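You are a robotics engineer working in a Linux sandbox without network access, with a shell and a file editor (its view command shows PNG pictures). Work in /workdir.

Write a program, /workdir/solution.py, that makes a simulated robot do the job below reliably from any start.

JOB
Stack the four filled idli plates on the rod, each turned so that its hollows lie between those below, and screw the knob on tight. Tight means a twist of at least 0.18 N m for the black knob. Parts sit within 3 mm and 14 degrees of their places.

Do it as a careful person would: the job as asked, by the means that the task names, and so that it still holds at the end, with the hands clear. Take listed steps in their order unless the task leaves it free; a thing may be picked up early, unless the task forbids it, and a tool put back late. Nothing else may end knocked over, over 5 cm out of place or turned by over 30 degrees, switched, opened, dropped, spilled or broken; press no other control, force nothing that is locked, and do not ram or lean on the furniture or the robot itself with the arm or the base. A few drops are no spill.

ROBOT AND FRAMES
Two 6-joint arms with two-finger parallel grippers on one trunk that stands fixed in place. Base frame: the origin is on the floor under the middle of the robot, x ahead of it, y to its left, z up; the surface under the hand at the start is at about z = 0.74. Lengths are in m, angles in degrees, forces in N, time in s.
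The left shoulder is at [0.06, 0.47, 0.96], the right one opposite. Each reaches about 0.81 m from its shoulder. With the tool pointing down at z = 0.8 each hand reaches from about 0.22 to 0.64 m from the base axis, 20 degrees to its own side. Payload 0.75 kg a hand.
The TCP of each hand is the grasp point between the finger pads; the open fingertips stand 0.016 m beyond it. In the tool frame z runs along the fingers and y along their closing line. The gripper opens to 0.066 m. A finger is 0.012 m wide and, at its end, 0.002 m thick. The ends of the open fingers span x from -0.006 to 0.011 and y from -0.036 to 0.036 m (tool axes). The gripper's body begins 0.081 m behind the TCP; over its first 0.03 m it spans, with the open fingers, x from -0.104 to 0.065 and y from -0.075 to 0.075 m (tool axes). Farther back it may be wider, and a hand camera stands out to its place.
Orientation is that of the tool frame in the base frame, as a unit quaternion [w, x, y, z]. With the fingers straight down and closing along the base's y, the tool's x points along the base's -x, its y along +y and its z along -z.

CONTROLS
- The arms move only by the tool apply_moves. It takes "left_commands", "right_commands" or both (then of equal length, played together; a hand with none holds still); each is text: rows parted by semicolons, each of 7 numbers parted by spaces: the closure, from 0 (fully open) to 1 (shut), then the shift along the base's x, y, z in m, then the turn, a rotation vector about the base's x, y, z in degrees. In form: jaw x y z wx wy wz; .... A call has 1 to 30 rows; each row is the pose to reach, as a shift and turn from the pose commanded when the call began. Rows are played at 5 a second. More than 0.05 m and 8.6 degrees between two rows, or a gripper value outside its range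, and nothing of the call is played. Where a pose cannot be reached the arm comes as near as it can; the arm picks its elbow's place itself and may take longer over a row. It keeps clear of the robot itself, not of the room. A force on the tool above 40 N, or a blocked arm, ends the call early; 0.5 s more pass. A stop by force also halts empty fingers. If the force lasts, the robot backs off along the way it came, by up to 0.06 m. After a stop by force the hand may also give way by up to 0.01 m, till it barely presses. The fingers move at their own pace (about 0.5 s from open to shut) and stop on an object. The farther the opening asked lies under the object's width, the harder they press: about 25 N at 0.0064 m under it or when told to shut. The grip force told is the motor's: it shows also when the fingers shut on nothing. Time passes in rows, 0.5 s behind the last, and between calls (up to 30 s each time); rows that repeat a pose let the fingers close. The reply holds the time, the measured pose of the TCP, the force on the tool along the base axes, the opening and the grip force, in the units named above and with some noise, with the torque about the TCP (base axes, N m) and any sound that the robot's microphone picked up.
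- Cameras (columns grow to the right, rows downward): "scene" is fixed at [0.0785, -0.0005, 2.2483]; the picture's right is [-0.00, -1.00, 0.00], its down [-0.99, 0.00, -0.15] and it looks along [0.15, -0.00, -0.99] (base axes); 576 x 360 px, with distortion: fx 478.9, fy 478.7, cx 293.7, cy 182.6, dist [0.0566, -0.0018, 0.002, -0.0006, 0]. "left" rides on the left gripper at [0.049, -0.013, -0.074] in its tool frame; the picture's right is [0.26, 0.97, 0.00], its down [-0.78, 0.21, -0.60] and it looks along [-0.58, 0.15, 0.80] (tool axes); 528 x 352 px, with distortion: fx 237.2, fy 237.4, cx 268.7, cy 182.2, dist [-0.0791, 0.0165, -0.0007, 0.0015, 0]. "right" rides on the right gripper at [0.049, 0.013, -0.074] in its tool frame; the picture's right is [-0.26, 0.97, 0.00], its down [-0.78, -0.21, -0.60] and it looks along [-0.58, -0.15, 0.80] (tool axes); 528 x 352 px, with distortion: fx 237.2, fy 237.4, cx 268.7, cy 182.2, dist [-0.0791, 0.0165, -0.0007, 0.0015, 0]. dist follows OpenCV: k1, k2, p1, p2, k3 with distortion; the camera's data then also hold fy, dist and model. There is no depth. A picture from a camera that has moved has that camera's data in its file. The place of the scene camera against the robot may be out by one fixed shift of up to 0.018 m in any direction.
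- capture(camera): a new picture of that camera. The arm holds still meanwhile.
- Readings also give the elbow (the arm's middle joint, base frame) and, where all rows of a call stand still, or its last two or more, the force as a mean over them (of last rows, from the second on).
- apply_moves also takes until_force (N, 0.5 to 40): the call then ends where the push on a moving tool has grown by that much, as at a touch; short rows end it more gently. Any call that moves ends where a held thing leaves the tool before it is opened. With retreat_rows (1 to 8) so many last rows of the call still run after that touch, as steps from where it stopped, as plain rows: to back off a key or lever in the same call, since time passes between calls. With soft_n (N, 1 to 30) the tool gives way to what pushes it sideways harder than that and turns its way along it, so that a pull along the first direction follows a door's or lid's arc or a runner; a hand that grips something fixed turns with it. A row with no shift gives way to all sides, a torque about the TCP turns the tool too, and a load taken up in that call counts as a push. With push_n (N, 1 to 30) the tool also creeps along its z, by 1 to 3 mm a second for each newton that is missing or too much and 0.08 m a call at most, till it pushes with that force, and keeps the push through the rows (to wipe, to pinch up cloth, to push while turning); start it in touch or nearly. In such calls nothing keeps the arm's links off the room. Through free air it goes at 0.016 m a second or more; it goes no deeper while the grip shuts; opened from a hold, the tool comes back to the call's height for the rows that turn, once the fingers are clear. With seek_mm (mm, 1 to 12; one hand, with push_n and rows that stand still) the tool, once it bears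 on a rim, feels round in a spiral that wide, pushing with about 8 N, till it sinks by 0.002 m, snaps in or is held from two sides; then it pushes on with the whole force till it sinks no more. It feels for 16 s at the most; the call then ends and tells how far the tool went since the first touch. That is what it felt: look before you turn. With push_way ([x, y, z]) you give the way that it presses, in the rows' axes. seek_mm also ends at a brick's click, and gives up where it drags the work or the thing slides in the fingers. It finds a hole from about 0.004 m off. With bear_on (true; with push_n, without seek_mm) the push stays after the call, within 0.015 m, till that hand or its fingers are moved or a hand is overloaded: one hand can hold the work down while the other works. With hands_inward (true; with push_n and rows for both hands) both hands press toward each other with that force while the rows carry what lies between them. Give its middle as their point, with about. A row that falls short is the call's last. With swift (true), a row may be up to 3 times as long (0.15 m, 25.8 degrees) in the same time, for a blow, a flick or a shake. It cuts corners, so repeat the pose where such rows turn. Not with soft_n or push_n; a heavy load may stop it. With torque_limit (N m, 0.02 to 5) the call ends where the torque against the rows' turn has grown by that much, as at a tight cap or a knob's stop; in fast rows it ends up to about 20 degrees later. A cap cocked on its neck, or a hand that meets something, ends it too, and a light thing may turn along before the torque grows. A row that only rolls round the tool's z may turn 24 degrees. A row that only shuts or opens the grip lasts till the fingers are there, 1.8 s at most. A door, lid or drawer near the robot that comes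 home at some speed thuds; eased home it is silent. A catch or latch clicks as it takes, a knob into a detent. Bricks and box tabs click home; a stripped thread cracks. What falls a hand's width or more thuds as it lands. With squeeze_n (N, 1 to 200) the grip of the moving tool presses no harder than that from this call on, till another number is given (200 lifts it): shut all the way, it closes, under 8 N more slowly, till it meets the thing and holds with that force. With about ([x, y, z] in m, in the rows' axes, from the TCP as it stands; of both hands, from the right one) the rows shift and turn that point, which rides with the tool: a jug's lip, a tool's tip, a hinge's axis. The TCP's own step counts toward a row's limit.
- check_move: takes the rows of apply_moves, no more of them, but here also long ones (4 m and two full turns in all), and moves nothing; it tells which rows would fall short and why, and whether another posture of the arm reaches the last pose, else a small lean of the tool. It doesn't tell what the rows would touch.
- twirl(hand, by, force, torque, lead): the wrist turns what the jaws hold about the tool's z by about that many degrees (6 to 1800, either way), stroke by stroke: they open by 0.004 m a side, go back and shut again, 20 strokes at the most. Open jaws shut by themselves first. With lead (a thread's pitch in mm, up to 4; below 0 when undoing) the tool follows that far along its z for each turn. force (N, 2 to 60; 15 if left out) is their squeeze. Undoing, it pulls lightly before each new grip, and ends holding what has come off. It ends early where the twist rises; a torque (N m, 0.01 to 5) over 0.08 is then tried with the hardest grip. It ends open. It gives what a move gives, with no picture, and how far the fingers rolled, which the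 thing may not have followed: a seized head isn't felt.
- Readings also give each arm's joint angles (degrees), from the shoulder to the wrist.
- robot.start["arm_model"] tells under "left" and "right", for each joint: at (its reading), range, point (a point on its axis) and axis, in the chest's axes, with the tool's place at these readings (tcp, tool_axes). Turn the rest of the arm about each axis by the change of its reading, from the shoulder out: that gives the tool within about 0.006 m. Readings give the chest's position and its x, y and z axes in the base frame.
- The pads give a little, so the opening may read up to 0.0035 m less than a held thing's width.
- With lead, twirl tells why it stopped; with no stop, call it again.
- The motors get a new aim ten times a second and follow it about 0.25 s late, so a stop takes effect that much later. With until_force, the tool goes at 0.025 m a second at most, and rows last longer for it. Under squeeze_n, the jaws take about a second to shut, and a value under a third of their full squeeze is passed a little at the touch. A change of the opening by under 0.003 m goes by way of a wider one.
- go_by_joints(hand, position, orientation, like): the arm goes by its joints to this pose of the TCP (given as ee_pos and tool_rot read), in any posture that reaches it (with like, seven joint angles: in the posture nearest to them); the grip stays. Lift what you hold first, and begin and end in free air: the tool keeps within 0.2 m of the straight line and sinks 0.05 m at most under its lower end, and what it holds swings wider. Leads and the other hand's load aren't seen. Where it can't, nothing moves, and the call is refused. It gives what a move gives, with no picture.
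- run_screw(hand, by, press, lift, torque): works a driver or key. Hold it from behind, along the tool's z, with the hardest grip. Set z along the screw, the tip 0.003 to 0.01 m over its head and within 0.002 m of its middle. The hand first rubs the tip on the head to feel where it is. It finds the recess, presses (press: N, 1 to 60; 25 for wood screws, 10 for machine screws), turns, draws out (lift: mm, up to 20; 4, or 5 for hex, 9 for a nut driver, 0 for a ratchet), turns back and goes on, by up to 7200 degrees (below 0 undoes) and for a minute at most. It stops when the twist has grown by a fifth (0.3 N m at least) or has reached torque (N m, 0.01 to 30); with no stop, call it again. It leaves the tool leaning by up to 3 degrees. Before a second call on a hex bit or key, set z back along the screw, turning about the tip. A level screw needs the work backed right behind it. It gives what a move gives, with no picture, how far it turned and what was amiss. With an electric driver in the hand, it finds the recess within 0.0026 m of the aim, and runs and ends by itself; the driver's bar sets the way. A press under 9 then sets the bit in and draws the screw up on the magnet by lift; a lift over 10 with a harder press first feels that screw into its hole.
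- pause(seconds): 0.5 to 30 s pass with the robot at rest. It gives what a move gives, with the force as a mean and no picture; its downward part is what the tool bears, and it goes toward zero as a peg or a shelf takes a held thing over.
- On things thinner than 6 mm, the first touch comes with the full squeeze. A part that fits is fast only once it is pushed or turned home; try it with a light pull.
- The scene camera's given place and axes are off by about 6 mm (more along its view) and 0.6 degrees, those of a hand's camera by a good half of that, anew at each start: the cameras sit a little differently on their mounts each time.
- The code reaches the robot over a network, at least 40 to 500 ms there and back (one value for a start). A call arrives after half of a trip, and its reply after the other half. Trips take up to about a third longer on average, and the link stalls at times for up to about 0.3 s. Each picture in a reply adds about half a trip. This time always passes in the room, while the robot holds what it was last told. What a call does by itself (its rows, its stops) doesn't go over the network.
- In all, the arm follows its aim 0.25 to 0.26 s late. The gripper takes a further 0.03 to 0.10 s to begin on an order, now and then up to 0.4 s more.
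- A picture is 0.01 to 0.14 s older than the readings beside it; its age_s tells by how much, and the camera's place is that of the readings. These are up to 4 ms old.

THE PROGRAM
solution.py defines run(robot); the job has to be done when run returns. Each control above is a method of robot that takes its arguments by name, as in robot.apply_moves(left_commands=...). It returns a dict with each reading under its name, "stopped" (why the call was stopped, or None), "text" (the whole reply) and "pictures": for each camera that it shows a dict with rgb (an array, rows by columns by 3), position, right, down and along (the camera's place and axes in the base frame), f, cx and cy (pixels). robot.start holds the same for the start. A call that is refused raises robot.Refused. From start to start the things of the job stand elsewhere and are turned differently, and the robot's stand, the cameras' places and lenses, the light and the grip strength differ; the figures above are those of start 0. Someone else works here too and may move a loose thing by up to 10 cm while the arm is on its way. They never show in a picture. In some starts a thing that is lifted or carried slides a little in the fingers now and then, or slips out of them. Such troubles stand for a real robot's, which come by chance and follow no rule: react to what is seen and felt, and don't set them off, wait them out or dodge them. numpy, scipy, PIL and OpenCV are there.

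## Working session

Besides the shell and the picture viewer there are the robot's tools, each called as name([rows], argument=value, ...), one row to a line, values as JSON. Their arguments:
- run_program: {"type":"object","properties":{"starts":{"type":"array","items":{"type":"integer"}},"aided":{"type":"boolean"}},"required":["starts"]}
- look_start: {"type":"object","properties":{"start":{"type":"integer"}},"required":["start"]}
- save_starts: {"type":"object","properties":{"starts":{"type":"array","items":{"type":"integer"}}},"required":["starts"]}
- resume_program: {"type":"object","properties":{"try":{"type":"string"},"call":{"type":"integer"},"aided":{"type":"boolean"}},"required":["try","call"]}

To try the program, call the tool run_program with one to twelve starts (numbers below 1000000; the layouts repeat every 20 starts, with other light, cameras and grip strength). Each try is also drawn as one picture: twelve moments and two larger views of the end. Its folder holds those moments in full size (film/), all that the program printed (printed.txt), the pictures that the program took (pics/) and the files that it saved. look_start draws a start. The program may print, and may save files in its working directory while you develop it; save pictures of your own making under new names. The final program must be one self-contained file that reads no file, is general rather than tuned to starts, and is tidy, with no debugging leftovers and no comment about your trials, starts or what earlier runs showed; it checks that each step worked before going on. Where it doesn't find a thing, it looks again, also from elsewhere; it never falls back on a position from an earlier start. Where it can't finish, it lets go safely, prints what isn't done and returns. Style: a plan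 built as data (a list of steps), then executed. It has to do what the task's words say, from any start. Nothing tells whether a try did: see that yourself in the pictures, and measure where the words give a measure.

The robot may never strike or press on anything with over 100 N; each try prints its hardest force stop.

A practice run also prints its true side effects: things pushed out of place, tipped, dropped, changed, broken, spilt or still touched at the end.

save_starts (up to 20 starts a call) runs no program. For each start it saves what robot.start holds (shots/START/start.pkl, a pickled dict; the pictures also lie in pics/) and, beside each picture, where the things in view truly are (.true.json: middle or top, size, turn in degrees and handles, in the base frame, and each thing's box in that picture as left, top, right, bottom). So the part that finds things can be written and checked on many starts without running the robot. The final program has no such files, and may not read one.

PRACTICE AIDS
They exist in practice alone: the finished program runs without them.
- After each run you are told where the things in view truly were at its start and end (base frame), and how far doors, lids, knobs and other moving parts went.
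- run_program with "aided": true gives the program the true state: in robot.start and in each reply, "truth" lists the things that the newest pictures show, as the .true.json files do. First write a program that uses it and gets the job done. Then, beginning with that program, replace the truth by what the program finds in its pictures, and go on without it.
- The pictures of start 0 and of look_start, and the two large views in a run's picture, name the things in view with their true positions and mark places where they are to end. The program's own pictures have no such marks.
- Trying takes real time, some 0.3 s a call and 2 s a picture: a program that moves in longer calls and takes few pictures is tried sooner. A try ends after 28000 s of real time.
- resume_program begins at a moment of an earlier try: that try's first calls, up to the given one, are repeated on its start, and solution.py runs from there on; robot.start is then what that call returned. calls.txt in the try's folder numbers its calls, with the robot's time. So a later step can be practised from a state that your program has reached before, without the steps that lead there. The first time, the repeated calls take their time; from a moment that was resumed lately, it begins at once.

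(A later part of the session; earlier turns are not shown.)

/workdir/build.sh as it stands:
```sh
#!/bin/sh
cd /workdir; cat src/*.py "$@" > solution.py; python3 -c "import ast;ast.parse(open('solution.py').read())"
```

```bash
cd /workdir; sed -n 1,330p src/40_job.py
```

```text
# ---------------------------------------------------------------- the job

TABLE_MIDDLE, TABLE_HALF = np.array([0.44, 0.0, TABLE_Z]), (0.26, 0.66)
TRAY_RIM_Z, PLATFORM_FRONT, PLATFORM_Z = 0.753, 0.18, 0.83
# The point of the pads that goes on the axis of what they grip, and their lowest corner.
PAD, PAD_CORNER = np.array([0.003, 0.0, 0.006]), np.array([0.011, 0.0, 0.016])
# The least lean at which the rod misses the hand as a plate goes down, by its place in the stack.
LEAST_TILT = (52, 38, 22, 22)
APPROACH, HOVER = 0.09, 0.045
PLATE_BALLS = np.c_[np.vstack([circle(0.066, 12, -0.004 * UP)[0], 0 * UP]), np.full(13, 0.016)]
KNOB_BALLS = np.array([[0, 0, 0.012, 0.012], [0, 0, 0.02, 0.016]])
PLATE_HULL = np.vstack([circle(PLATE_R + 0.003, 24)[0], circle(0.07, 24, -0.016 * UP)[0]])


def straddling(azimuth, tilt, corner):
    """The tool's pose round the upright axis of a frame, its lowest corner at this height."""
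    rotation = leaning(azimuth, tilt)
    return Pose(UP * (corner + (rotation @ (PAD - PAD_CORNER))[2]) - rotation @ PAD, rotation)


def backed_off(arm, hold, distance):
    """A hold drawn back along the camera's line of sight, and a little up."""
    return hold.shifted(distance * unit(unit(hold.at(arm.mount.p)) + 0.2 * UP))


def turned_like(pose, other, period):
    """The same pose, of a thing that repeats itself every period degrees, turned nearest to other."""
    offset = bearing((other.R.T @ pose.R)[:, 0])
    return Pose(pose.p, pose.R @ about_z(wrap(offset, period) - offset))


def plate_height(place):
    """How high the plate at this place in the stack (from 0) sits over the stand's foot."""
    return COLLAR_TOP + HUB_FOOT + place * PLATE_PITCH


def see_plate(view, guess, half=0.0):
    """The plate at the guess, or within half of it, or None."""
    found = [fit_plate(view, guess)]
    if found[0][1] < 0.7:
        found += find_plates(view, guess.p, max(half, 0.025))
    found = [pose for pose, support in found if support > 0.6 and abs(pose.p[2] - guess.p[2]) < 0.045]
    return turned_like(min(found, key=lambda pose: apart(pose.p, guess.p)), guess, 90) if found else None


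def see_knob(view, guess, half=0.0):
    """The upright knob at the guess, or within half of it, or None."""
    found = [fit_knob([view], Pose(guess.p, guess.R @ about_z(yaw))) for yaw in (0, 12, -12)]
    if max(support for _, support in found) < 0.75:
        found += find_knobs(view, guess.p, max(half, 0.025))
    pose, support = max(found, key=lambda one: one[1])
    return turned_like(pose, guess, 360 / KNOB_SIDES) if support > 0.55 else None


def need(thing, complaint):
    if thing is None:
        raise Trouble(complaint)
    return thing


class Load:
    """What a hand holds: where it sits in the hand, and where it came from."""

    def __init__(self, arm, grip, balls):
        self.arm, self.grip, self.balls = arm, grip, balls
        self.home, self.width, self.on_rod = arm.pose, arm.reading("opening"), False

    @property
    def pose(self):
        return self.arm.pose @ self.grip

    def tool_for(self, pose):
        return pose @ self.grip.inverse()

    def held(self):
        return self.arm.reading("opening") > 0.5 * self.width


class Job:
    def __init__(self, robot):
        self.rig = Rig(robot)
        self.arms = self.rig.arms
        self.stand, self.plates, self.knob = None, [], None
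        self.stacked, self.knob_on, self.load = 0, False, None

    # ------------------------------------------------------------ keeping clear

    def obstacles(self):
        """What stands on the table, as upright cylinders (middle, radius, top)."""
        plates, found = [plate.p for plate in self.plates], []
        if self.stand is not None:
            foot = self.stand.p
            found += [(foot, BASE_R, TABLE_Z + 0.02), (foot, 0.01, TABLE_Z + ROD_TOP)]
            plates += [foot + UP * plate_height(self.stacked - 1)] * (self.stacked > 0)
            found += [(foot, HEAD_R, TABLE_Z + ROD_TOP + KNOB_TOP)] * self.knob_on
        if self.knob is not None:
            found.append((self.knob.p, HEAD_R, self.knob.p[2] + KNOB_TOP))
        for middle in plates:
            found += [(middle, PLATE_R, middle[2]), (middle, HUB_R, middle[2] + HUB_TOP)]
        return found

    def clearance(self, arm, joints, besides=None, other_joints=None):
        """How far the arm and its load stay from everything but what stands at besides."""
        balls = arm.balls(joints)
        if self.load and self.load.arm is arm:
            carried = (arm.forward(joints) @ self.load.grip).at(self.load.balls[:, :3])
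            balls = np.vstack([balls, np.c_[carried, self.load.balls[:, 3]]])
        points, radii = balls[:, :3], balls[:, 3]
        gaps = [points[:, 2] - TRAY_RIM_Z + 0.012 * (besides is not None),
                np.maximum(points[:, 0] - PLATFORM_FRONT, points[:, 2] - PLATFORM_Z)]
        gaps += [np.hypot(np.maximum(apart(points, middle) - radius, 0), np.maximum(points[:, 2] - top, 0))
                 for middle, radius, top in self.obstacles() if besides is None or apart(middle, besides) > 0.02]
        other = self.rig.other(arm)
        theirs = other.balls(other.joints if other_joints is None else other_joints)
        if self.load and self.load.arm is other:
            theirs = np.vstack([theirs, np.c_[self.load.pose.at(self.load.balls[:, :3]), self.load.balls[:, 3]]])
        gaps.append((np.linalg.norm(points[:, None] - theirs[:, :3], axis=2) - theirs[:, 3]).min(1))
        return (np.min(gaps, 0) - radii).min()

    def travel(self, arm, goal):
        """Takes an empty hand to a pose by the first way that keeps clear."""
        start, end = arm.joints, arm.inverse(goal)
        if np.abs(end - start).max() < np.radians(3):
            return
        back = np.radians([0, -1, 0.3, 0, 0, 0])
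        ways = [[start, start + a * back, end + b * back, end]
                for a, b in ((0, 0), (0, 12), (12, 0), (12, 12), (12, 30), (30, 12), (30, 30))]
        ways += [[start, start + a * back, arm.inverse(self.rest(arm)), end + a * back, end] for a in (0, 20)]
        wanted = min(0.03, self.clearance(arm, start) - 0.002, self.clearance(arm, end) - 0.002)
        rated = []
        for way in ways:
            path = np.vstack([arm.sweeping(a, b) for a, b in zip(way, way[1:])])
            rated.append((min(self.clearance(arm, joints) for joints in path), path))
            if rated[-1][0] >= wanted:
                break
        gap, path = max(rated, key=lambda way: way[0])
        if gap < min(wanted, 0.008):
            raise Trouble(f"the {arm.name} arm has no clear way")
        arm.follow(path, FAST)

    def rest(self, arm):
        place = np.array([0.12, 0.25 * arm.side, 1.02])
        return Pose(place, leaning(arm.outward(place), 0))

    def park(self, *arms):
        for arm in arms:
            self.travel(arm, self.rest(arm))

    # ------------------------------------------------------------ finding things

    def calibrate(self):
        """Finds how each hand camera sits, from where it shows the open fingers."""
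        for arm in self.arms:
            views = [View(self.rig.robot.start["pictures"][arm.name])]
            arm.grip(OPEN)
            for place in ([0.36, 0.3, 1.05], [0.4, 0.2, 1.05]):
                self.travel(arm, Pose(place * np.array([1, arm.side, 1]), leaning(-15 * arm.side, 25)))
                views.append(self.rig.capture(arm.name))
                for view in views:
                    view.pose = arm.mount
                shift, support = fit_fingers(views, arm.reading("opening"))
                if support > 0.5:
                    break
            else:
                raise Trouble(f"the {arm.name} camera does not show its fingers")
            arm.mount = arm.mount.shifted(-shift)
            self.park(arm)

    def overviews(self):
        """Pictures of the table: from the scene camera, then from the hands."""
        self.park(*self.arms)
        view = self.rig.capture("scene")
        for arm in self.arms:
            for *middle, radius in arm.balls(arm.joints):
                view.hide(circle(radius, 8, middle)[0])
        yield view
        yield from self.hand_overviews()

    def hand_overviews(self):
        for x, y, azimuth in ((0.23, 0.26, -10), (0.3, 0.14, -35), (0.2, 0.46, 0), (0.38, 0.36, -10)):
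            for arm in self.arms[::-1]:
                self.park(self.rig.other(arm))
                self.travel(arm, arm.aiming(np.array([x, y * arm.side, 1.1]), azimuth * arm.side, 0))
                yield arm.look()

    def see_stand(self, view, near, half):
        """The stand's pose, turned like its top plate if it has one, or None."""
        if not self.stacked:
            found = [pose for pose, support in find_stands(view, at_height(near, TABLE_Z), half) if support > 0.5]
            return found[0] if found else None
        height = UP * plate_height(self.stacked - 1)
        found = [Pose(pose.at(-height), pose.R)
                 for pose, support in find_plates(view, at_height(near, TABLE_Z) + height, half, 6) if support > 0.6]
        found = [pose for pose in found if abs(pose.p[2] - TABLE_Z) < 0.035]
        return min(found, key=lambda pose: apart(pose.p, near) + 3 * abs(pose.p[2] - TABLE_Z), default=None)

    def survey(self):
        """Finds the stand and the plates that are not on it yet."""
        stand, plates = None, []
        for view in self.overviews():
            if stand is None:
                stand = self.see_stand(view, *((self.stand.p, 0.14) if self.stacked else (TABLE_MIDDLE, TABLE_HALF)))
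            for plate, support in find_plates(view, at_height(TABLE_MIDDLE, TRAY_Z + HUB_FOOT), TABLE_HALF, 10):
                if support > 0.7 and all(apart(plate.p, other.p) > 0.06 for other in plates):
                    plates.append(Pose(at_height(plate.p, TRAY_Z + HUB_FOOT), about_z(plate.yaw)))
            loose = [plate for plate in plates if stand is None or apart(plate.p, stand.p) > 0.08]
            if stand is not None and len(loose) >= PLATES - self.stacked:
                self.stand, self.plates = Pose(at_height(stand.p, TABLE_Z), about_z(stand.yaw)), loose
                return
        raise Trouble("the stand was not found" if stand is None else "not all plates were found")

    def nearest_arm(self, point):
        return min(self.arms, key=lambda arm: apart(point, arm.shoulder))

    def find_knob(self):
        """Finds the loose knob, and confirms it from close by."""
        self.knob = None
        for view in self.hand_overviews():
            for knob, support in find_knobs(view, at_height(view.pose.p + [0.12, 0, 0], TRAY_Z), (0.16, 0.26), 8)[:3]:
                if support > 0.55 and all(apart(knob.p, middle) > radius for middle, radius, _ in self.obstacles()):
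                    arm = self.nearest_arm(knob.p)
                    self.park(self.rig.other(arm))
                    self.knob = see_knob(self.look_down_on(arm, knob.p), knob, 0.03)
                    if self.knob is not None:
                        return
        raise Trouble("the knob was not found")

    def look_down_on(self, arm, point):
        """A picture of what lies at a point, from above on the arm's side."""
        options = [arm.aiming(point + UP * height - 0.1 * heading(azimuth), azimuth, tilt)
                   for height in (0.22, 0.27) for tilt in (0, 12, 24)
                   for azimuth in arm.outward(point) + np.array([0, 30, -30])]
        clear = (pose for pose in options if arm.room(pose) > 0 and self.clearance(arm, arm.inverse(pose)) > 0.03)
        self.travel(arm, need(next(clear, None), f"the {arm.name} hand cannot look there"))
        return arm.look()

    def stations(self, arm, distance, height, tilt, holding=()):
        """Poses from which the arm's camera faces the rod, by azimuth, clear of the other arm's poses."""
        other, found = self.rig.other(arm), {}
        for azimuth in arm.outward(self.stand.p) + np.arange(-60, 61, 10):
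            pose = arm.aiming(self.stand.p + UP * height - distance * heading(azimuth), azimuth, tilt)
            if arm.room(pose) > 0 and all(abs(wrap(azimuth - bearing(tool.axis))) > 65 for tool in holding) and all(
                    self.clearance(arm, arm.inverse(pose), other_joints=joints) > 0.03
                    for joints in [other.inverse(tool) for tool in holding] or [None]):
                found[azimuth] = pose
        return found

    def station_pair(self, arm, holding):
        """Two stations that see a hovering plate and the rod from well apart, or None."""
        found = self.stations(arm, 0.24, ROD_TOP + 0.16, 27, holding)
        pairs = [(a, b) for a, b in itertools.combinations(found, 2) if b - a > 45]
        if not pairs:
            return None
        pair = min(pairs, key=lambda p: abs(p[1] - p[0] - 75) + 0.2 * abs(np.mean(p) - arm.outward(self.stand.p)))
        return [found[azimuth] for azimuth in pair[::int(-arm.side)]]

    def side_station(self, arm, holding):
        """A station that sees the rod's tip at right angles to the other hand's camera, or None."""
        sight = bearing(self.stand.p - holding[0].at(self.rig.other(arm).mount.p))
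        for distance in (0.215, 0.24):
            found = self.stations(arm, distance, ROD_TOP + 0.1, 25, holding)
            skew, azimuth = min(((abs(abs(wrap(a - sight)) - 90), a) for a in found), default=(90, 0))
            if skew < 25:
                return found[azimuth]
        return None

    # ------------------------------------------------------------ the stand

    def awkwardness(self, places):
        """How far each place is from where one hand can screw upright and both can stack."""
        near, far = np.sort([apart(places, arm.shoulder) for arm in self.arms], axis=0)
        cost = np.maximum(near - 0.51, 0) + np.maximum(far - 0.63, 0)
        for plate in self.plates:
            cost = cost + 2 * np.maximum(0.18 - np.abs(places[..., 1] - plate.p[1]), 0)
        return cost

    def place_stand(self):
        """Draws the empty stand along the gap between the trays till both arms reach over it."""
        if self.stacked:
            return
        places = grid(self.stand.p, 0.26, 0.004).reshape(-1, 3)
        places = places[places[:, 0] > min(plate.p[0] for plate in self.plates) - 0.035]
        place = places[np.argmin(self.awkwardness(places) + 0.05 * apart(places, self.stand.p))]
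        if self.awkwardness(self.stand.p) < self.awkwardness(place) + 0.018:
            return
        arm = self.nearest_arm(self.stand.p)
        self.park(self.rig.other(arm))
        found = self.stations(arm, 0.2, 0.32, 18)
        azimuth = min(found, key=lambda a: abs(a - arm.outward(self.stand.p)), default=None)
        self.travel(arm, found[need(azimuth, "no hand can look at the stand")])
        view = arm.look()
        stand = need(self.see_stand(view, self.stand.p, 0.13), "the stand is not where it was seen")
        self.stand = Pose(at_height(stand.p, TABLE_Z))
        shift = at_height(place - stand.p, 0)
        holds = [(straddling(azimuth, tilt, 0.145).shifted(0.008 * heading(azimuth)), azimuth, tilt)
                 for tilt in (35, 45, 55, 65) for azimuth in arm.outward(stand.p) + np.arange(-45, 46, 15)]
        hold, azimuth, _ = max(holds, key=lambda h: min(15, arm.room(
            stand @ h[0], (stand @ h[0]).shifted(shift + 0.02 * UP))) - 0.1 * h[2] - 0.02 * abs(h[1] - azimuth))
        self.travel(arm, (stand @ hold).shifted(0.02 * UP - 0.07 * heading(azimuth)))
        across, offsets, plain = sight_rod(arm.look(), stand, 0.12, 0.185, 0.025, 5)
        if plain < 0.25:
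            raise Trouble("the rod is not in front of the fingers")
        tool = (stand @ hold).shifted(across * offsets.mean())
        arm.settle(tool.shifted(-0.04 * heading(azimuth)), 0.003)
        arm.settle(tool, 0.003)
        if not 0.5 * ROD_R < arm.grip(SHUT) < 3 * ROD_R:
            self.let_go(arm)
            raise Trouble("the fingers missed the rod")
        self.load = Load(arm, arm.pose.inverse() @ stand, np.array([[0, 0, 0.1, 0.0]]))
        start = arm.pose
        arm.settle(start.shifted(0.018 * UP), 0.004, SLOW)
        arm.settle(start.shifted(shift + 0.018 * UP), 0.004, STEADY / 2)
        arm.settle(start.shifted(shift + 0.002 * UP), 0.003, SLOW)
        arm.move(arm.pose.shifted(-0.004 * UP), SLOW)
        self.stand = Pose(at_height(self.load.pose.p, TABLE_Z))
        self.let_go(arm)
        self.survey()
        if apart(self.stand.p, place) > 0.04:
            raise Trouble("the stand did not end up where it was put")

    # ------------------------------------------------------------ taking and letting go

    def plan_carry(self, arm, thing, corner, azimuths, tilts, swings, heights, watch):
        """Picks how to hold a thing and how far to swing it round on its way over the rod.

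        heights are those over the stand's foot at which it hovers and ends. Returns the hold,
        the swing and the stations that watch finds for the other arm.
        """
        options = []
```

```bash
cd /workdir; sed -n 330,605p src/40_job.py; cat src/50_plan.py
```

```text
        options = []
        for azimuth, tilt, swing in itertools.product(azimuths, tilts, swings):
            aside = [abs(wrap(azimuth - arm.outward(thing.p))), abs(wrap(azimuth + swing - arm.outward(self.stand.p)))]
            if max(aside) > 75:
                continue
            hold = straddling(azimuth, tilt, corner)
            poses = [thing.unturned() @ backed_off(arm, hold, APPROACH), thing.unturned() @ hold,
                     hold.shifted(at_height(thing.p, TABLE_Z + heights[0]))]
            poses += [Pose(self.stand.p + UP * height, about_z(swing)) @ hold for height in heights]
            room = arm.room(*poses)
            if room > 0:
                options.append((min(room, 18) - 0.04 * sum(aside) - 0.3 * tilt, hold, swing, poses))
        for _, hold, swing, poses in sorted(options, key=lambda option: -option[0]):
            legs = [arm.straight(a, b) for a, b in zip(poses, poses[1:])]
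            path = np.vstack(legs)
            if arm.room(*map(arm.forward, path)) < 0 or np.abs(np.diff(path, axis=0)).max() > np.radians(30):
                continue
            if min(self.clearance(arm, joints, thing.p) for joints in np.vstack(legs[:2])) < 0.008:
                continue
            stations = watch(self.rig.other(arm), poses[3:])
            if stations:
                return hold, swing, stations
        raise Trouble(f"the {arm.name} arm finds no way to carry it to the rod")

    def take(self, arm, thing, hold, see, width, balls):
        """Comes down on a thing, looking again at each stage, and grips it."""
        self.travel(arm, thing.unturned() @ backed_off(arm, hold, APPROACH))
        for distance in (0.04, 0.012, 0, 0, 0, 0):
            seen = need(see(arm.look(), thing), "it is not where it was seen")
            if apart(seen.p, thing.p) > 0.03:
                raise Trouble("it has been moved")
            thing = seen
            goal = thing.unturned() @ backed_off(arm, hold, distance)
            if distance == 0 and np.linalg.norm(goal.p - arm.pose.p) < 0.0015:
                break
            arm.settle(goal, 0.003 if distance else 0.001, 2 * SLOW)
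        if abs(arm.grip(SHUT) - width) > 0.004:
            self.let_go(arm)
            raise Trouble("the fingers did not close on it")
        self.load = Load(arm, arm.pose.inverse() @ (see(arm.look(), thing) or thing), balls)

    def carry(self, swing, height, see):
        """Lifts the load level, checks the hold and brings it over the rod."""
        load, arm = self.load, self.load.arm
        level = about_z(load.pose.yaw)
        arm.move(arm.pose.shifted(0.04 * UP), 2 * SLOW)
        arm.settle(load.tool_for(Pose(at_height(load.pose.p, TABLE_Z + height), level)), 0.006)
        self.check_hold(see)
        arm.settle(load.tool_for(Pose(self.stand.p + UP * height, about_z(swing) @ level)), 0.004)
        self.check_hold(see)

    def check_hold(self, see):
        """Follows a small slide of the load in the fingers, and objects to a large one."""
        load = self.load
        if not load.held():
            raise Trouble("it slipped out of the fingers")
        seen = see(load.arm.look(), load.pose)
        if seen is not None:
            load.grip = load.arm.pose.inverse() @ seen

    def let_go(self, arm):
        """Opens the fingers and draws them back."""
        self.load = None
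        arm.grip(AJAR)
        tool = arm.pose
        arm.move(tool.shifted(0.012 * UP - 0.015 * tool.axis), SLOW)
        arm.closure = OPEN
        arm.move(tool.shifted(0.012 * UP - 0.07 * tool.axis))

    # ------------------------------------------------------------ the plates

    def stack_plate(self, place):
        """Threads the nearest plate on the rod, turned half a hollow from the one below."""
        if self.stacked > place:
            return
        self.place_stand()
        index = min(range(len(self.plates)), key=lambda i: apart(self.plates[i].p, self.stand.p)
                    + (self.plates[i].p[1] < self.stand.p[1]))
        arm = self.nearest_arm(self.plates[index].p)
        observer = self.rig.other(arm)
        self.park(observer)
        view = self.look_down_on(arm, self.plates[index].p)
        plate = self.plates[index] = need(see_plate(view, self.plates[index], 0.11), "the plate was not found")
        swings = np.arange(-120, 121, 15)
        if place:
            swings = wrap(self.stand.yaw + STAGGER - plate.yaw, 90) + np.array([-90, 0, 90])
        hover = ROD_TOP + HUB_FOOT + HOVER
        hold, swing, stations = self.plan_carry(
            arm, plate, 0.003, arm.outward(plate.p) + np.arange(-70, 71, 10), LEAST_TILT[place] + np.array([0, 8, 16]),
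            swings, (hover, plate_height(place)), self.station_pair)
        self.take(arm, plate, hold, see_plate, 2 * HUB_R, PLATE_BALLS)
        del self.plates[index]
        self.carry(swing, hover, see_plate)
        stand, seen = self.find_rod(observer, stations)
        seat = Pose(stand.at(UP * plate_height(place)), stand.R @ about_z(STAGGER))
        seat = turned_like(seat, seen, 90) if place else Pose(seat.p, seat.unturned().R @ about_z(seen.yaw))
        seen = self.lower_plate(observer, seen, seat, ROD_TOP + HUB_FOOT - plate_height(place))
        self.stand = Pose(at_height(self.load.pose.p, TABLE_Z), about_z(self.load.pose.yaw))
        self.stacked += 1
        self.let_go(arm)
        seen = need(see_plate(observer.look(), seen), "the plate does not show on the stand")
        print("SEAT", np.round(seat.inverse().at(seen.p) * 1000, 1), round(wrap(seen.yaw - seat.yaw, 90), 1))

    def find_rod(self, observer, stations):
        """Sights the rod under the held plate from two sides.

        Returns the stand's pose and the plate's as the observer sees them from where it stays.
        """
        middle = plate_height(self.stacked - 1) if self.stacked else BASE_TOP
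        low, high = plate_height(self.stacked) - HUB_FOOT + 0.004, ROD_TOP - 0.002
        rows, values, yaws = [], [], []
        for station in stations:
            self.travel(observer, station)
            view = observer.look()
            plate = need(see_plate(view, self.load.pose, 0.06), "the held plate does not show")
            view.hide(plate.at(PLATE_HULL))
            stand = need(self.see_stand(view, self.stand.p, 0.12), "the stand does not show under the plate")
            across, offsets, plain = sight_rod(view, stand, low, high, 0.004 if self.stacked else 0.01,
                                               1.5 if self.stacked else 4)
            print("ROD", np.round(offsets * 1000, 1), round(plain, 2))
            if plain < 0.2:
                raise Trouble("the rod does not show under the plate")
            stand, eye, across = plate.inverse() @ stand, plate.inverse().at(view.pose.p), across @ plate.R
            sight = unit(stand.at(UP * middle) - eye)
            for height, way, offset, doubt in ((low, across, offsets[0], 0.0002), (high, across, offsets[1], 0.0002),
                                               (middle, np.cross(sight, across), 0, 0.001),
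                                               (middle, sight, 0, 0.002 if self.stacked else 0.008)):
                rows.append(np.r_[way, (height - ROD_TOP) * way] / doubt)
                values.append((stand.at(UP * height) @ way + offset) / doubt)
            doubt = 0.006 if self.stacked else 0.03
            rows += list(np.eye(6)[3:] / doubt)
            values += list(stand.axis / doubt)
            yaws.append(stand.yaw)
            print("  local", np.round(stand.at(UP * ROD_TOP) * 1000, 1), np.round(np.degrees(stand.axis[:2]), 1), round(stand.yaw % 90, 1))
        tip, axis = np.linalg.lstsq(np.array(rows), np.array(values), rcond=None)[0].reshape(2, 3)
        print("  fused", np.round(tip * 1000, 1), np.round(np.degrees(axis[:2]), 1))
        yaw = yaws[1] + wrap(yaws[0] - yaws[1], 90) / 2
        return plate @ Pose(tip - ROD_TOP * unit(axis), turn(tipping(UP, axis)) @ about_z(yaw)), plate

    def lower_plate(self, observer, seen, seat, entry):
        """Steers the held plate over the rod's tip, entry above its seat, and down the rod."""
        load, arm = self.load, self.load.arm

        def steer(height, free):
            before = load.pose
            goal = load.tool_for(before.moved(seen.twist_to(Pose(seat.at(UP * height), seat.R))))
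            if free:
                arm.settle(goal, 0.0007, 2 * SLOW)
            else:
                arm.move(goal, 1.5 * SLOW)
            now = need(see_plate(observer.look(), seen.moved(before.twist_to(load.pose))), "the held plate is lost")
            print("  steer %.1f" % (height * 1000), np.round(seat.inverse().at(now.p) * 1000, 1), np.round(np.degrees(seat.twist_to(now)[3:]), 1), arm.reading("wrist_force"))
            return now, seat.inverse() @ now

        doubt = 0.005 if self.stacked else 0.012
        seen, local = steer(entry + 0.028, True)
        for _ in range(6):
            seen, local = steer(entry + doubt, True)
            if apart(local.at(-HUB_FOOT * UP), 0) < 0.001 and local.tilt < 1.2 and abs(local.yaw) < 3:
                break
        else:
            raise Trouble("the plate does not come to rest over the rod")
        load.on_rod, stalls = True, 0
        for _ in range(30):
            height = local.p[2]
            step = 0.012 if height > entry - 0.012 else np.clip(height - 0.004, 0.006, 0.026)
            seen, local = steer(height - step, False)
            stalls = stalls + 1 if height - local.p[2] < 0.001 else 0
            if abs(local.p[2]) < (doubt if stalls else 0.001 * bool(self.stacked)):
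                return seen
            if stalls > 2 or local.p[2] < -doubt:
                break
        raise Trouble("the plate does not go down the rod")

    # ------------------------------------------------------------ the knob

    def set_knob(self):
        """Sets the knob on the rod's end."""
        if self.knob is None:
            self.find_knob()
        arm = self.nearest_arm(self.knob.p)
        observer = self.rig.other(arm)
        self.park(observer)
        view = self.look_down_on(arm, self.knob.p)
        knob, self.knob = see_knob(view, self.knob, 0.11), None
        self.knob = need(knob, "the knob is not where it was seen")
        flats = arm.outward(knob.p) + wrap(knob.yaw - arm.outward(knob.p), 36) + 36 * np.arange(-2, 3)
        hover = ROD_TOP + 0.03
        hold, swing, station = self.plan_carry(arm, knob, 0.014, flats, (25, 33, 41), np.arange(-120, 121, 15),
                                               (hover, ROD_TOP - 0.01), self.side_station)
        self.take(arm, knob, hold, see_knob, 0.0303, KNOB_BALLS)
        self.knob = None
        self.carry(swing, hover, see_knob)
        self.travel(observer, station)
        self.lower_knob(observer)
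        self.knob_on = True
        self.let_go(arm)
        stand, knob = self.see_top(observer.look())
        local = stand.inverse() @ need(knob, "the knob does not show on the rod")
        print("KNOB", np.round(local.p * 1000, 1), round(local.tilt, 1))

    def see_top(self, view):
        """The full stand's pose by its top plate, and the pose of the knob on it or None."""
        height = UP * plate_height(PLATES - 1)
        plate = need(see_plate(view, self.stand.shifted(height), 0.05), "the top plate does not show")
        stand = Pose(plate.at(-height), plate.R)
        return stand, see_knob(view, Pose(stand.at(UP * (ROD_TOP - 0.01)), stand.R))

    def lower_knob(self, observer):
        """Steers the held knob onto the rod, by what both hand cameras see of it over the top plate."""
        load, arm = self.load, self.load.arm
        height = UP * plate_height(PLATES - 1)

        def measure():
            views = [arm.look(), observer.look()]
            plates = [need(see_plate(view, self.stand.shifted(height), 0.12), "the top plate does not show")
                      for view in views]
            views[1].pose = plates[0] @ turned_like(plates[1], plates[0], 90).inverse() @ views[1].pose
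            arm.hide_fingers(views[1])
            knob, support = fit_knob(views, load.pose, 0.003, 0.05)
            if support < 0.35 or not load.held():
                raise Trouble("the knob does not show in the fingers")
            load.grip = arm.pose.inverse() @ knob
            self.stand = Pose(at_height(plates[0].p, TABLE_Z), about_z(plates[0].yaw))
            return Pose(plates[0].at(-height), plates[0].R), knob, views

        def steer(level, free):
            tip = stand @ Pose(offset + UP * level)
            goal = load.tool_for(Pose(tip.p, tip.unturned().R @ about_z(load.pose.yaw)))
            arm.settle(goal, 0.0008, 2 * SLOW) if free else arm.move(goal, SLOW)
            now, knob, _ = measure()
            local = (now @ Pose(offset)).inverse() @ knob
            print("  knob %.1f" % (level * 1000), np.round(local.p * 1000, 1), round(local.tilt, 1), arm.reading("wrist_force"))
            return now, local

        stand, _, views = measure()
        sights = [sight_rod(view, stand, ROD_TOP - 0.013, ROD_TOP - 0.002, 0.0012, 0) for view in views]
        offset = np.linalg.solve([across @ stand.R for across, _, _ in sights] + [UP],
                                 [offsets.mean() for _, offsets, _ in sights] + [ROD_TOP])
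        print("  tip", np.round(offset * 1000, 1), [round(plain, 2) for _, _, plain in sights])
        stand, local = steer(0.012, True)
        for _ in range(4):
            for _ in range(6):
                stand, local = steer(0.003, True)
                if apart(local.p, 0) < 0.001 and local.tilt < 1.5:
                    break
            stalls = 0
            while stalls < 3:
                level = local.p[2]
                stand, local = steer(level - (0.002 if stalls else 0.006), False)
                stalls += level - local.p[2] < 0.001
                if local.p[2] < -0.005 and (stalls or local.p[2] < -0.007):
                    return
            arm.move(arm.pose.shifted(0.008 * UP), SLOW)
            stand = measure()[0]
        raise Trouble("the knob does not go onto the rod")

    def reach_over_knob(self, arm):
        """Brings the open fingers round the knob's head, the wrist's roll axis along the rod."""
        azimuth = arm.outward(self.stand.p)
        stand = self.stand
        self.travel(arm, Pose(stand.at(UP * (ROD_TOP + 0.085)), leaning(azimuth, 0)))
        for above in (0.04, 0.012, 0, 0, 0, 0):
            stand, knob = self.see_top(arm.look())
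            level = (stand.inverse() @ need(knob, "the knob does not show on the rod")).p[2]
            goal = Pose(stand.at(UP * (level + 0.027 + above)), stand.unturned().R @ leaning(azimuth, 0))
            error = arm.pose.twist_to(goal)
            print("  over", np.round(error[:3] * 1000, 1), np.round(np.degrees(error[3:]), 1), np.round((stand.inverse() @ knob).p * 1000, 1))
            if not above and np.linalg.norm(error[:3]) < 0.0015:
                break
            arm.settle(goal, 0.002 if above else 0.001, 2 * SLOW)

    def screw_knob(self):
        arm = self.nearest_arm(self.stand.p)
        self.park(self.rig.other(arm))
        self.reach_over_knob(arm)


# ---------------------------------------------------------------- the plan

PLAN = [
    ("check the hand cameras", Job.calibrate, ()),
    ("find the stand and the plates", Job.survey, ()),
    ("find the knob", Job.find_knob, ()),
    ("bring the stand within reach", Job.place_stand, ()),
    *((f"stack plate {place + 1}", Job.stack_plate, (place,)) for place in range(PLATES)),
    ("set the knob on the rod", Job.set_knob, ()),
    ("screw the knob tight", Job.screw_knob, ()),
]


def run(robot):
    job = Job(robot)
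    for name, step, arguments in PLAN:
        step(job, *arguments)
```

```bash
cd /workdir; cat dev/wrap.py dev/resume.py dev/lib.py dev/x1.py; ls dev runs
```

```text
# ---- development wrapper: records every reply for replay, prints the truth
import pickle as _pickle, traceback as _tb, io as _io, base64 as _b64
np.set_printoptions(suppress=True,linewidth=200)
_STATE=None; _FROM=None
class _Rec:
    def __init__(s,robot):
        s._r=robot; s.start=robot.start; s.Refused=robot.Refused; s.log=[]; s.truth=None
        s._keep('start',{},robot.start)
    def _keep(s,name,kw,r):
        r=dict(r)
        if r.get('pictures'):
            r['pictures']={k:{**v,'rgb':cv2.imencode('.png',np.asarray(v['rgb']))[1]} for k,v in r['pictures'].items()}
        if 'truth' in r: s.truth=r['truth']
        s.log.append((name,kw,r))
    def __getattr__(s,name):
        def f(**kw):
            r=getattr(s._r,name)(**kw); s._keep(name,kw,r)
            if r.get('stopped'): print('  stopped:',r['stopped'])
            return r
        return f
def _flat(o):
    if isinstance(o,Pose): return ('Pose',o.p,o.R)
    if isinstance(o,list): return [_flat(x) for x in o]
    return o
def _unflat(o):
    if isinstance(o,tuple) and len(o)==3 and isinstance(o[0],str) and o[0]=='Pose': return Pose(o[1],o[2])
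    if isinstance(o,list): return [_unflat(x) for x in o]
    return o
def _dump(job):
    return dict(job={k:_flat(v) for k,v in vars(job).items() if k not in('rig','arms','load')},
        arms=[{k:_flat(v) for k,v in vars(a).items() if k!='rig'} for a in job.arms],
        readings={k:v for k,v in job.rig.readings.items() if k not in('pictures','arm_model')})
def _restore(job,robot,st):
    rig=Rig.__new__(Rig); rig.robot=robot; rig.readings=st['readings']; rig.arms=[]
    for d in st['arms']:
        a=Arm.__new__(Arm); a.rig=rig; vars(a).update({k:_unflat(v) for k,v in d.items()}); rig.arms.append(a)
    _init=Rig.__init__; Rig.__init__=lambda s,r: vars(s).update(vars(rig))
    _job_init(job,robot); Rig.__init__=_init
    job.rig=rig
    vars(job).update({k:_unflat(v) for k,v in st['job'].items()})
def _true(name):
    return [(t['centre'],t['yaw'],t['tilt']) for t in (_rec.truth or []) if name in t['name']]
_run=run; _print=print; _rec=None; _job_init=Job.__init__; _states={}; _jobs=[]
def print(*a,**k): _print('[%d]'%(len(_rec.log)-1) if _rec else '',*a,**k)
def run(robot):
    global _rec
    _rec=_Rec(robot)
    def init(job,robot):
        _restore(job,robot,_pickle.loads(_b64.b64decode(_STATE))) if _STATE else _job_init(job,robot)
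        _jobs.append(job)
    Job.__init__=init
    def hook(name,step):
        def f(job,*a):
            print('==',name,job.rig.readings['t'])
            _states.setdefault(name,(len(_rec.log)-1,_dump(job)))
            return step(job,*a)
        return f
    if _FROM: del PLAN[:[p[0] for p in PLAN].index(_FROM)]
    PLAN[:]=[(n,hook(n,s),*a) for n,s,*a in PLAN]
    try: _run(_rec)
    except Exception: _print(_tb.format_exc())
    if _jobs: _states['end']=(len(_rec.log)-1,_dump(_jobs[0]))
    _pickle.dump(_rec.log,open('log.pkl','wb')); _pickle.dump(_states,open('states.pkl','wb'))
"""usage: resume.py RUN STATE_NAME [FIRST_STEP] [extra files] : builds a solution.py that starts from that state"""
import sys,glob,pickle,base64,os
d=glob.glob(f'/workdir/runs/{sys.argv[1]}*')[0]
S=pickle.load(open(d+'/states.pkl','rb'))
n,st=S[sys.argv[2]]
first=sys.argv[3] if len(sys.argv)>3 else sys.argv[2]
os.system('/workdir/build.sh '+' '.join(sys.argv[4:])+' dev/wrap.py')
open('/workdir/solution.py','a').write(f'\n_STATE={base64.b64encode(pickle.dumps(st))!r}\n_FROM={first!r}\n')
print(os.path.basename(d),'call',n,'(plus offset if that run was resumed)')
import glob,json,pickle,sys,os,time
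for f in sorted(glob.glob('/workdir/src/*.py')): exec(compile(open(f).read(),f,'exec'))
np.set_printoptions(precision=2,suppress=True,linewidth=200)
def load(f):
    r=pickle.load(open(f,'rb')); return View(list(r['pictures'].values())[0]),r
def draw(view,curves,scale=2,box=None,cols=None,gamma=1.0):
    im=cv2.resize(np.clip(255*(view.rgb/255)**gamma,0,255).astype(np.uint8),None,fx=scale,fy=scale,interpolation=cv2.INTER_CUBIC)
    for i,uv in enumerate(curves):
        for p in np.reshape(uv,(-1,2)):
            if np.all(np.abs(p)<2000): cv2.circle(im,(int(((p[0]+.5)*scale-.5)*16),int(((p[1]+.5)*scale-.5)*16)),10,(255,0,0) if cols is None else cols[i],-1,cv2.LINE_AA,4)
    if box is not None: im=crop(im,[b*scale for b in box])
    return im
def crop(im,b):
    b=[int(round(x)) for x in b]; P=1500
    return np.pad(im,((P,P),(P,P),(0,0)))[b[1]+P:b[3]+P,b[0]+P:b[2]+P].copy()
def around(v,p,r): c=np.round(v.project(p)); return [c[0]-r,c[1]-r,c[0]+r,c[1]+r]
def tile(ims,cols):
    h=max(i.shape[0] for i in ims); w=max(i.shape[1] for i in ims)
    M=np.zeros((h*((len(ims)+cols-1)//cols),w*cols,3),np.uint8)
    for k,i in enumerate(ims): M[(k//cols)*h:(k//cols)*h+i.shape[0],(k%cols)*w:(k%cols)*w+i.shape[1]]=np.clip(i,0,255)
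    return M
def save(im,f='/tmp/m0.png'): cv2.imwrite(f,np.clip(im,0,255).astype(np.uint8)[...,::-1])
def things(st): return json.load(open(f'/workdir/shots/{st}/pics/000_scene.true.json'))['things']
def start(st): return pickle.load(open(f'/workdir/shots/{st}/start.pkl','rb'))
def mm(p): return np.round(np.asarray(p)*1000,1)
def read_log(run):
    f=glob.glob(f'/workdir/runs/{run}*/log.pkl')[0]; L=pickle.load(open(f,'rb'))
    for n,kw,r in L:
        for v in (r.get('pictures') or {}).values(): v['rgb']=cv2.imdecode(v['rgb'],cv2.IMREAD_COLOR)
    return L
class EndOfLog(BaseException): pass
class Replay:
    class Refused(Exception): pass
    def __init__(s,L,upto=None): s.L=L; s.start=L[0][2]; s.i=0; s.upto=upto or len(L)-1
    def __getattr__(s,name):
        def f(**kw):
            s.i+=1
            if s.i>s.upto or s.L[s.i][0]!=name: raise EndOfLog(f'call {s.i}: wanted {name}')
            return s.L[s.i][2]
        return f
def truth_at(L,i,name):
    while 'truth' not in L[i][2]: i-=1
    return [t for t in L[i][2]['truth'] if name in t['name']]
def view_at(L,i):
    """the View of call i as the program saw it"""
    if not hasattr(view_at,'c') or view_at.c[0] is not L:
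        g=Rig(Replay(L))
        for a in g.arms:
            vs=[View(L[0][2]['pictures'][a.name])]+[View(r['pictures'][a.name]) for n,kw,r in L if n=='capture' and kw['camera']==a.name][:1]
            for v in vs: v.pose=a.given_mount
            a.mount=a.given_mount.shifted(-fit_fingers(vs,0.066)[0])
        view_at.c=(L,g)
    g=view_at.c[1]; cam=L[i][1]['camera']
    if cam=='scene': return View(L[i][2]['pictures'][cam])
    j=i
    while 'left_ee_pos' not in L[j][2]: j-=1
    g.readings=L[j][2]; g.robot.i=i-1
    return g.arms[cam=='right'].look()
def shots(L): return [(i,kw['camera']) for i,(n,kw,r) in enumerate(L) if n=='capture']
def job_from(run,state,L=None):
    g=dict(globals()); src=open('/workdir/dev/wrap.py').read()
    exec(src[:src.index('_run=run')],globals()); globals()['_job_init']=Job.__init__
    d=glob.glob(f'/workdir/runs/{run}*')[0]
    st=pickle.load(open(d+'/states.pkl','rb'))[state][1]
    job=Job.__new__(Job); _restore(job,Replay(L) if L else None,st); return job
def views(run):
    """all views of a run as the program saw them, by call number"""
    L=read_log(run); S=pickle.load(open(glob.glob(f'/workdir/runs/{run}*')[0]+'/states.pkl','rb'))
    job=job_from(run,'end',L); out={}; job.rig.readings=list(S.values())[0][1]['readings']
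    for i,(n,kw,r) in enumerate(L):
        if 'left_ee_pos' in r: job.rig.readings=r
        if n=='capture':
            job.rig.robot.i=i-1; c=kw['camera']
            out[i]=View(r['pictures'][c]) if c=='scene' else job.arms[c=='right'].look()
            out[i].tool=job.arms[c=="right"].pose; out[i].camera=c; out[i].readings=job.rig.readings
    return L,out,job

def _exp(job):
    arm=job.nearest_arm(job.stand.p)
    def show(tag):
        r=job.rig.readings
        k,s=_true('knob')[0],_true('rod')[0]
        print(tag,'roll',arm.reading('joint angles')[6], 'M',arm.reading('moment'), 'F',arm.reading('wrist_force'), arm.pose.p, arm.reading('opening'),'| knob z',k[0][2],'rel',wrap(k[1]-s[1]),'stand',s, [x for x in r['text'].split('\n') if 'sound' in x or 'hear' in x])
    arm.aim=arm.pose
    arm.move(arm.pose.shifted(0.05*UP)); arm.anchor()
    job.reach_over_knob(arm)
    arm.grip(AJAR); arm.roll(-144,22)
    for k in range(11):
        arm.grip(SHUT); q0=arm.reading('joint angles')[6]
        st=arm.roll(288,14,0.001,torque_limit=0.1); show('turn')
        if st: print(job.rig.readings['text'][-300:])
        rolled=q0-arm.reading('joint angles')[6]
        arm.grip(AJAR); show('open')
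        arm.roll(-36*round(rolled/36) if not st else -36*round((rolled-72)/36),22); show('back')
        if st: break
    arm.grip(SHUT); show('shut')
    def step(d,**o):
        ax=arm.aim.axis; arm.play([np.r_[0,0,0,np.radians(d)*ax]]*4,**o); show('step %s %s'%(d,o))
    step(0)
    for i in range(6): step(1.5)
    step(-2)
    for push,lim in ((10,0.3),(10,0.5),(20,0.7),(30,1.2)):
        arm.play([np.zeros(6)]*8,push_n=push); show('push')
        st=arm.roll(20,1,push_n=push,torque_limit=lim); show('tighten %s %s'%(push,lim)); print(job.rig.readings['text'].split('\n')[-2:])
        step(0); step(-1.5)
    arm.grip(AJAR); show('open')
PLAN.append(('exp',_exp,()))
dev:
aid.py
all.py
base.py
dbg.py
e1.py
e2.py
e3.py
e4.py
e5.py
finger.pkl
fit1.py
fitfinger.py
jl.py
kin.py
lib.py
mont.py
recam.py
resume.py
rig2.py
vis.py
vis0.py
wrap.py
x1.py

runs:
002_start3
003_start3
004_start3
004_start6
005_start14
006_start15
007_start14
008_start14
009_start4
010_start4
011_start0
011_start4
011_start9
012_start4
013_start4
014_start4
015_start4
016_start4
017_start4
```

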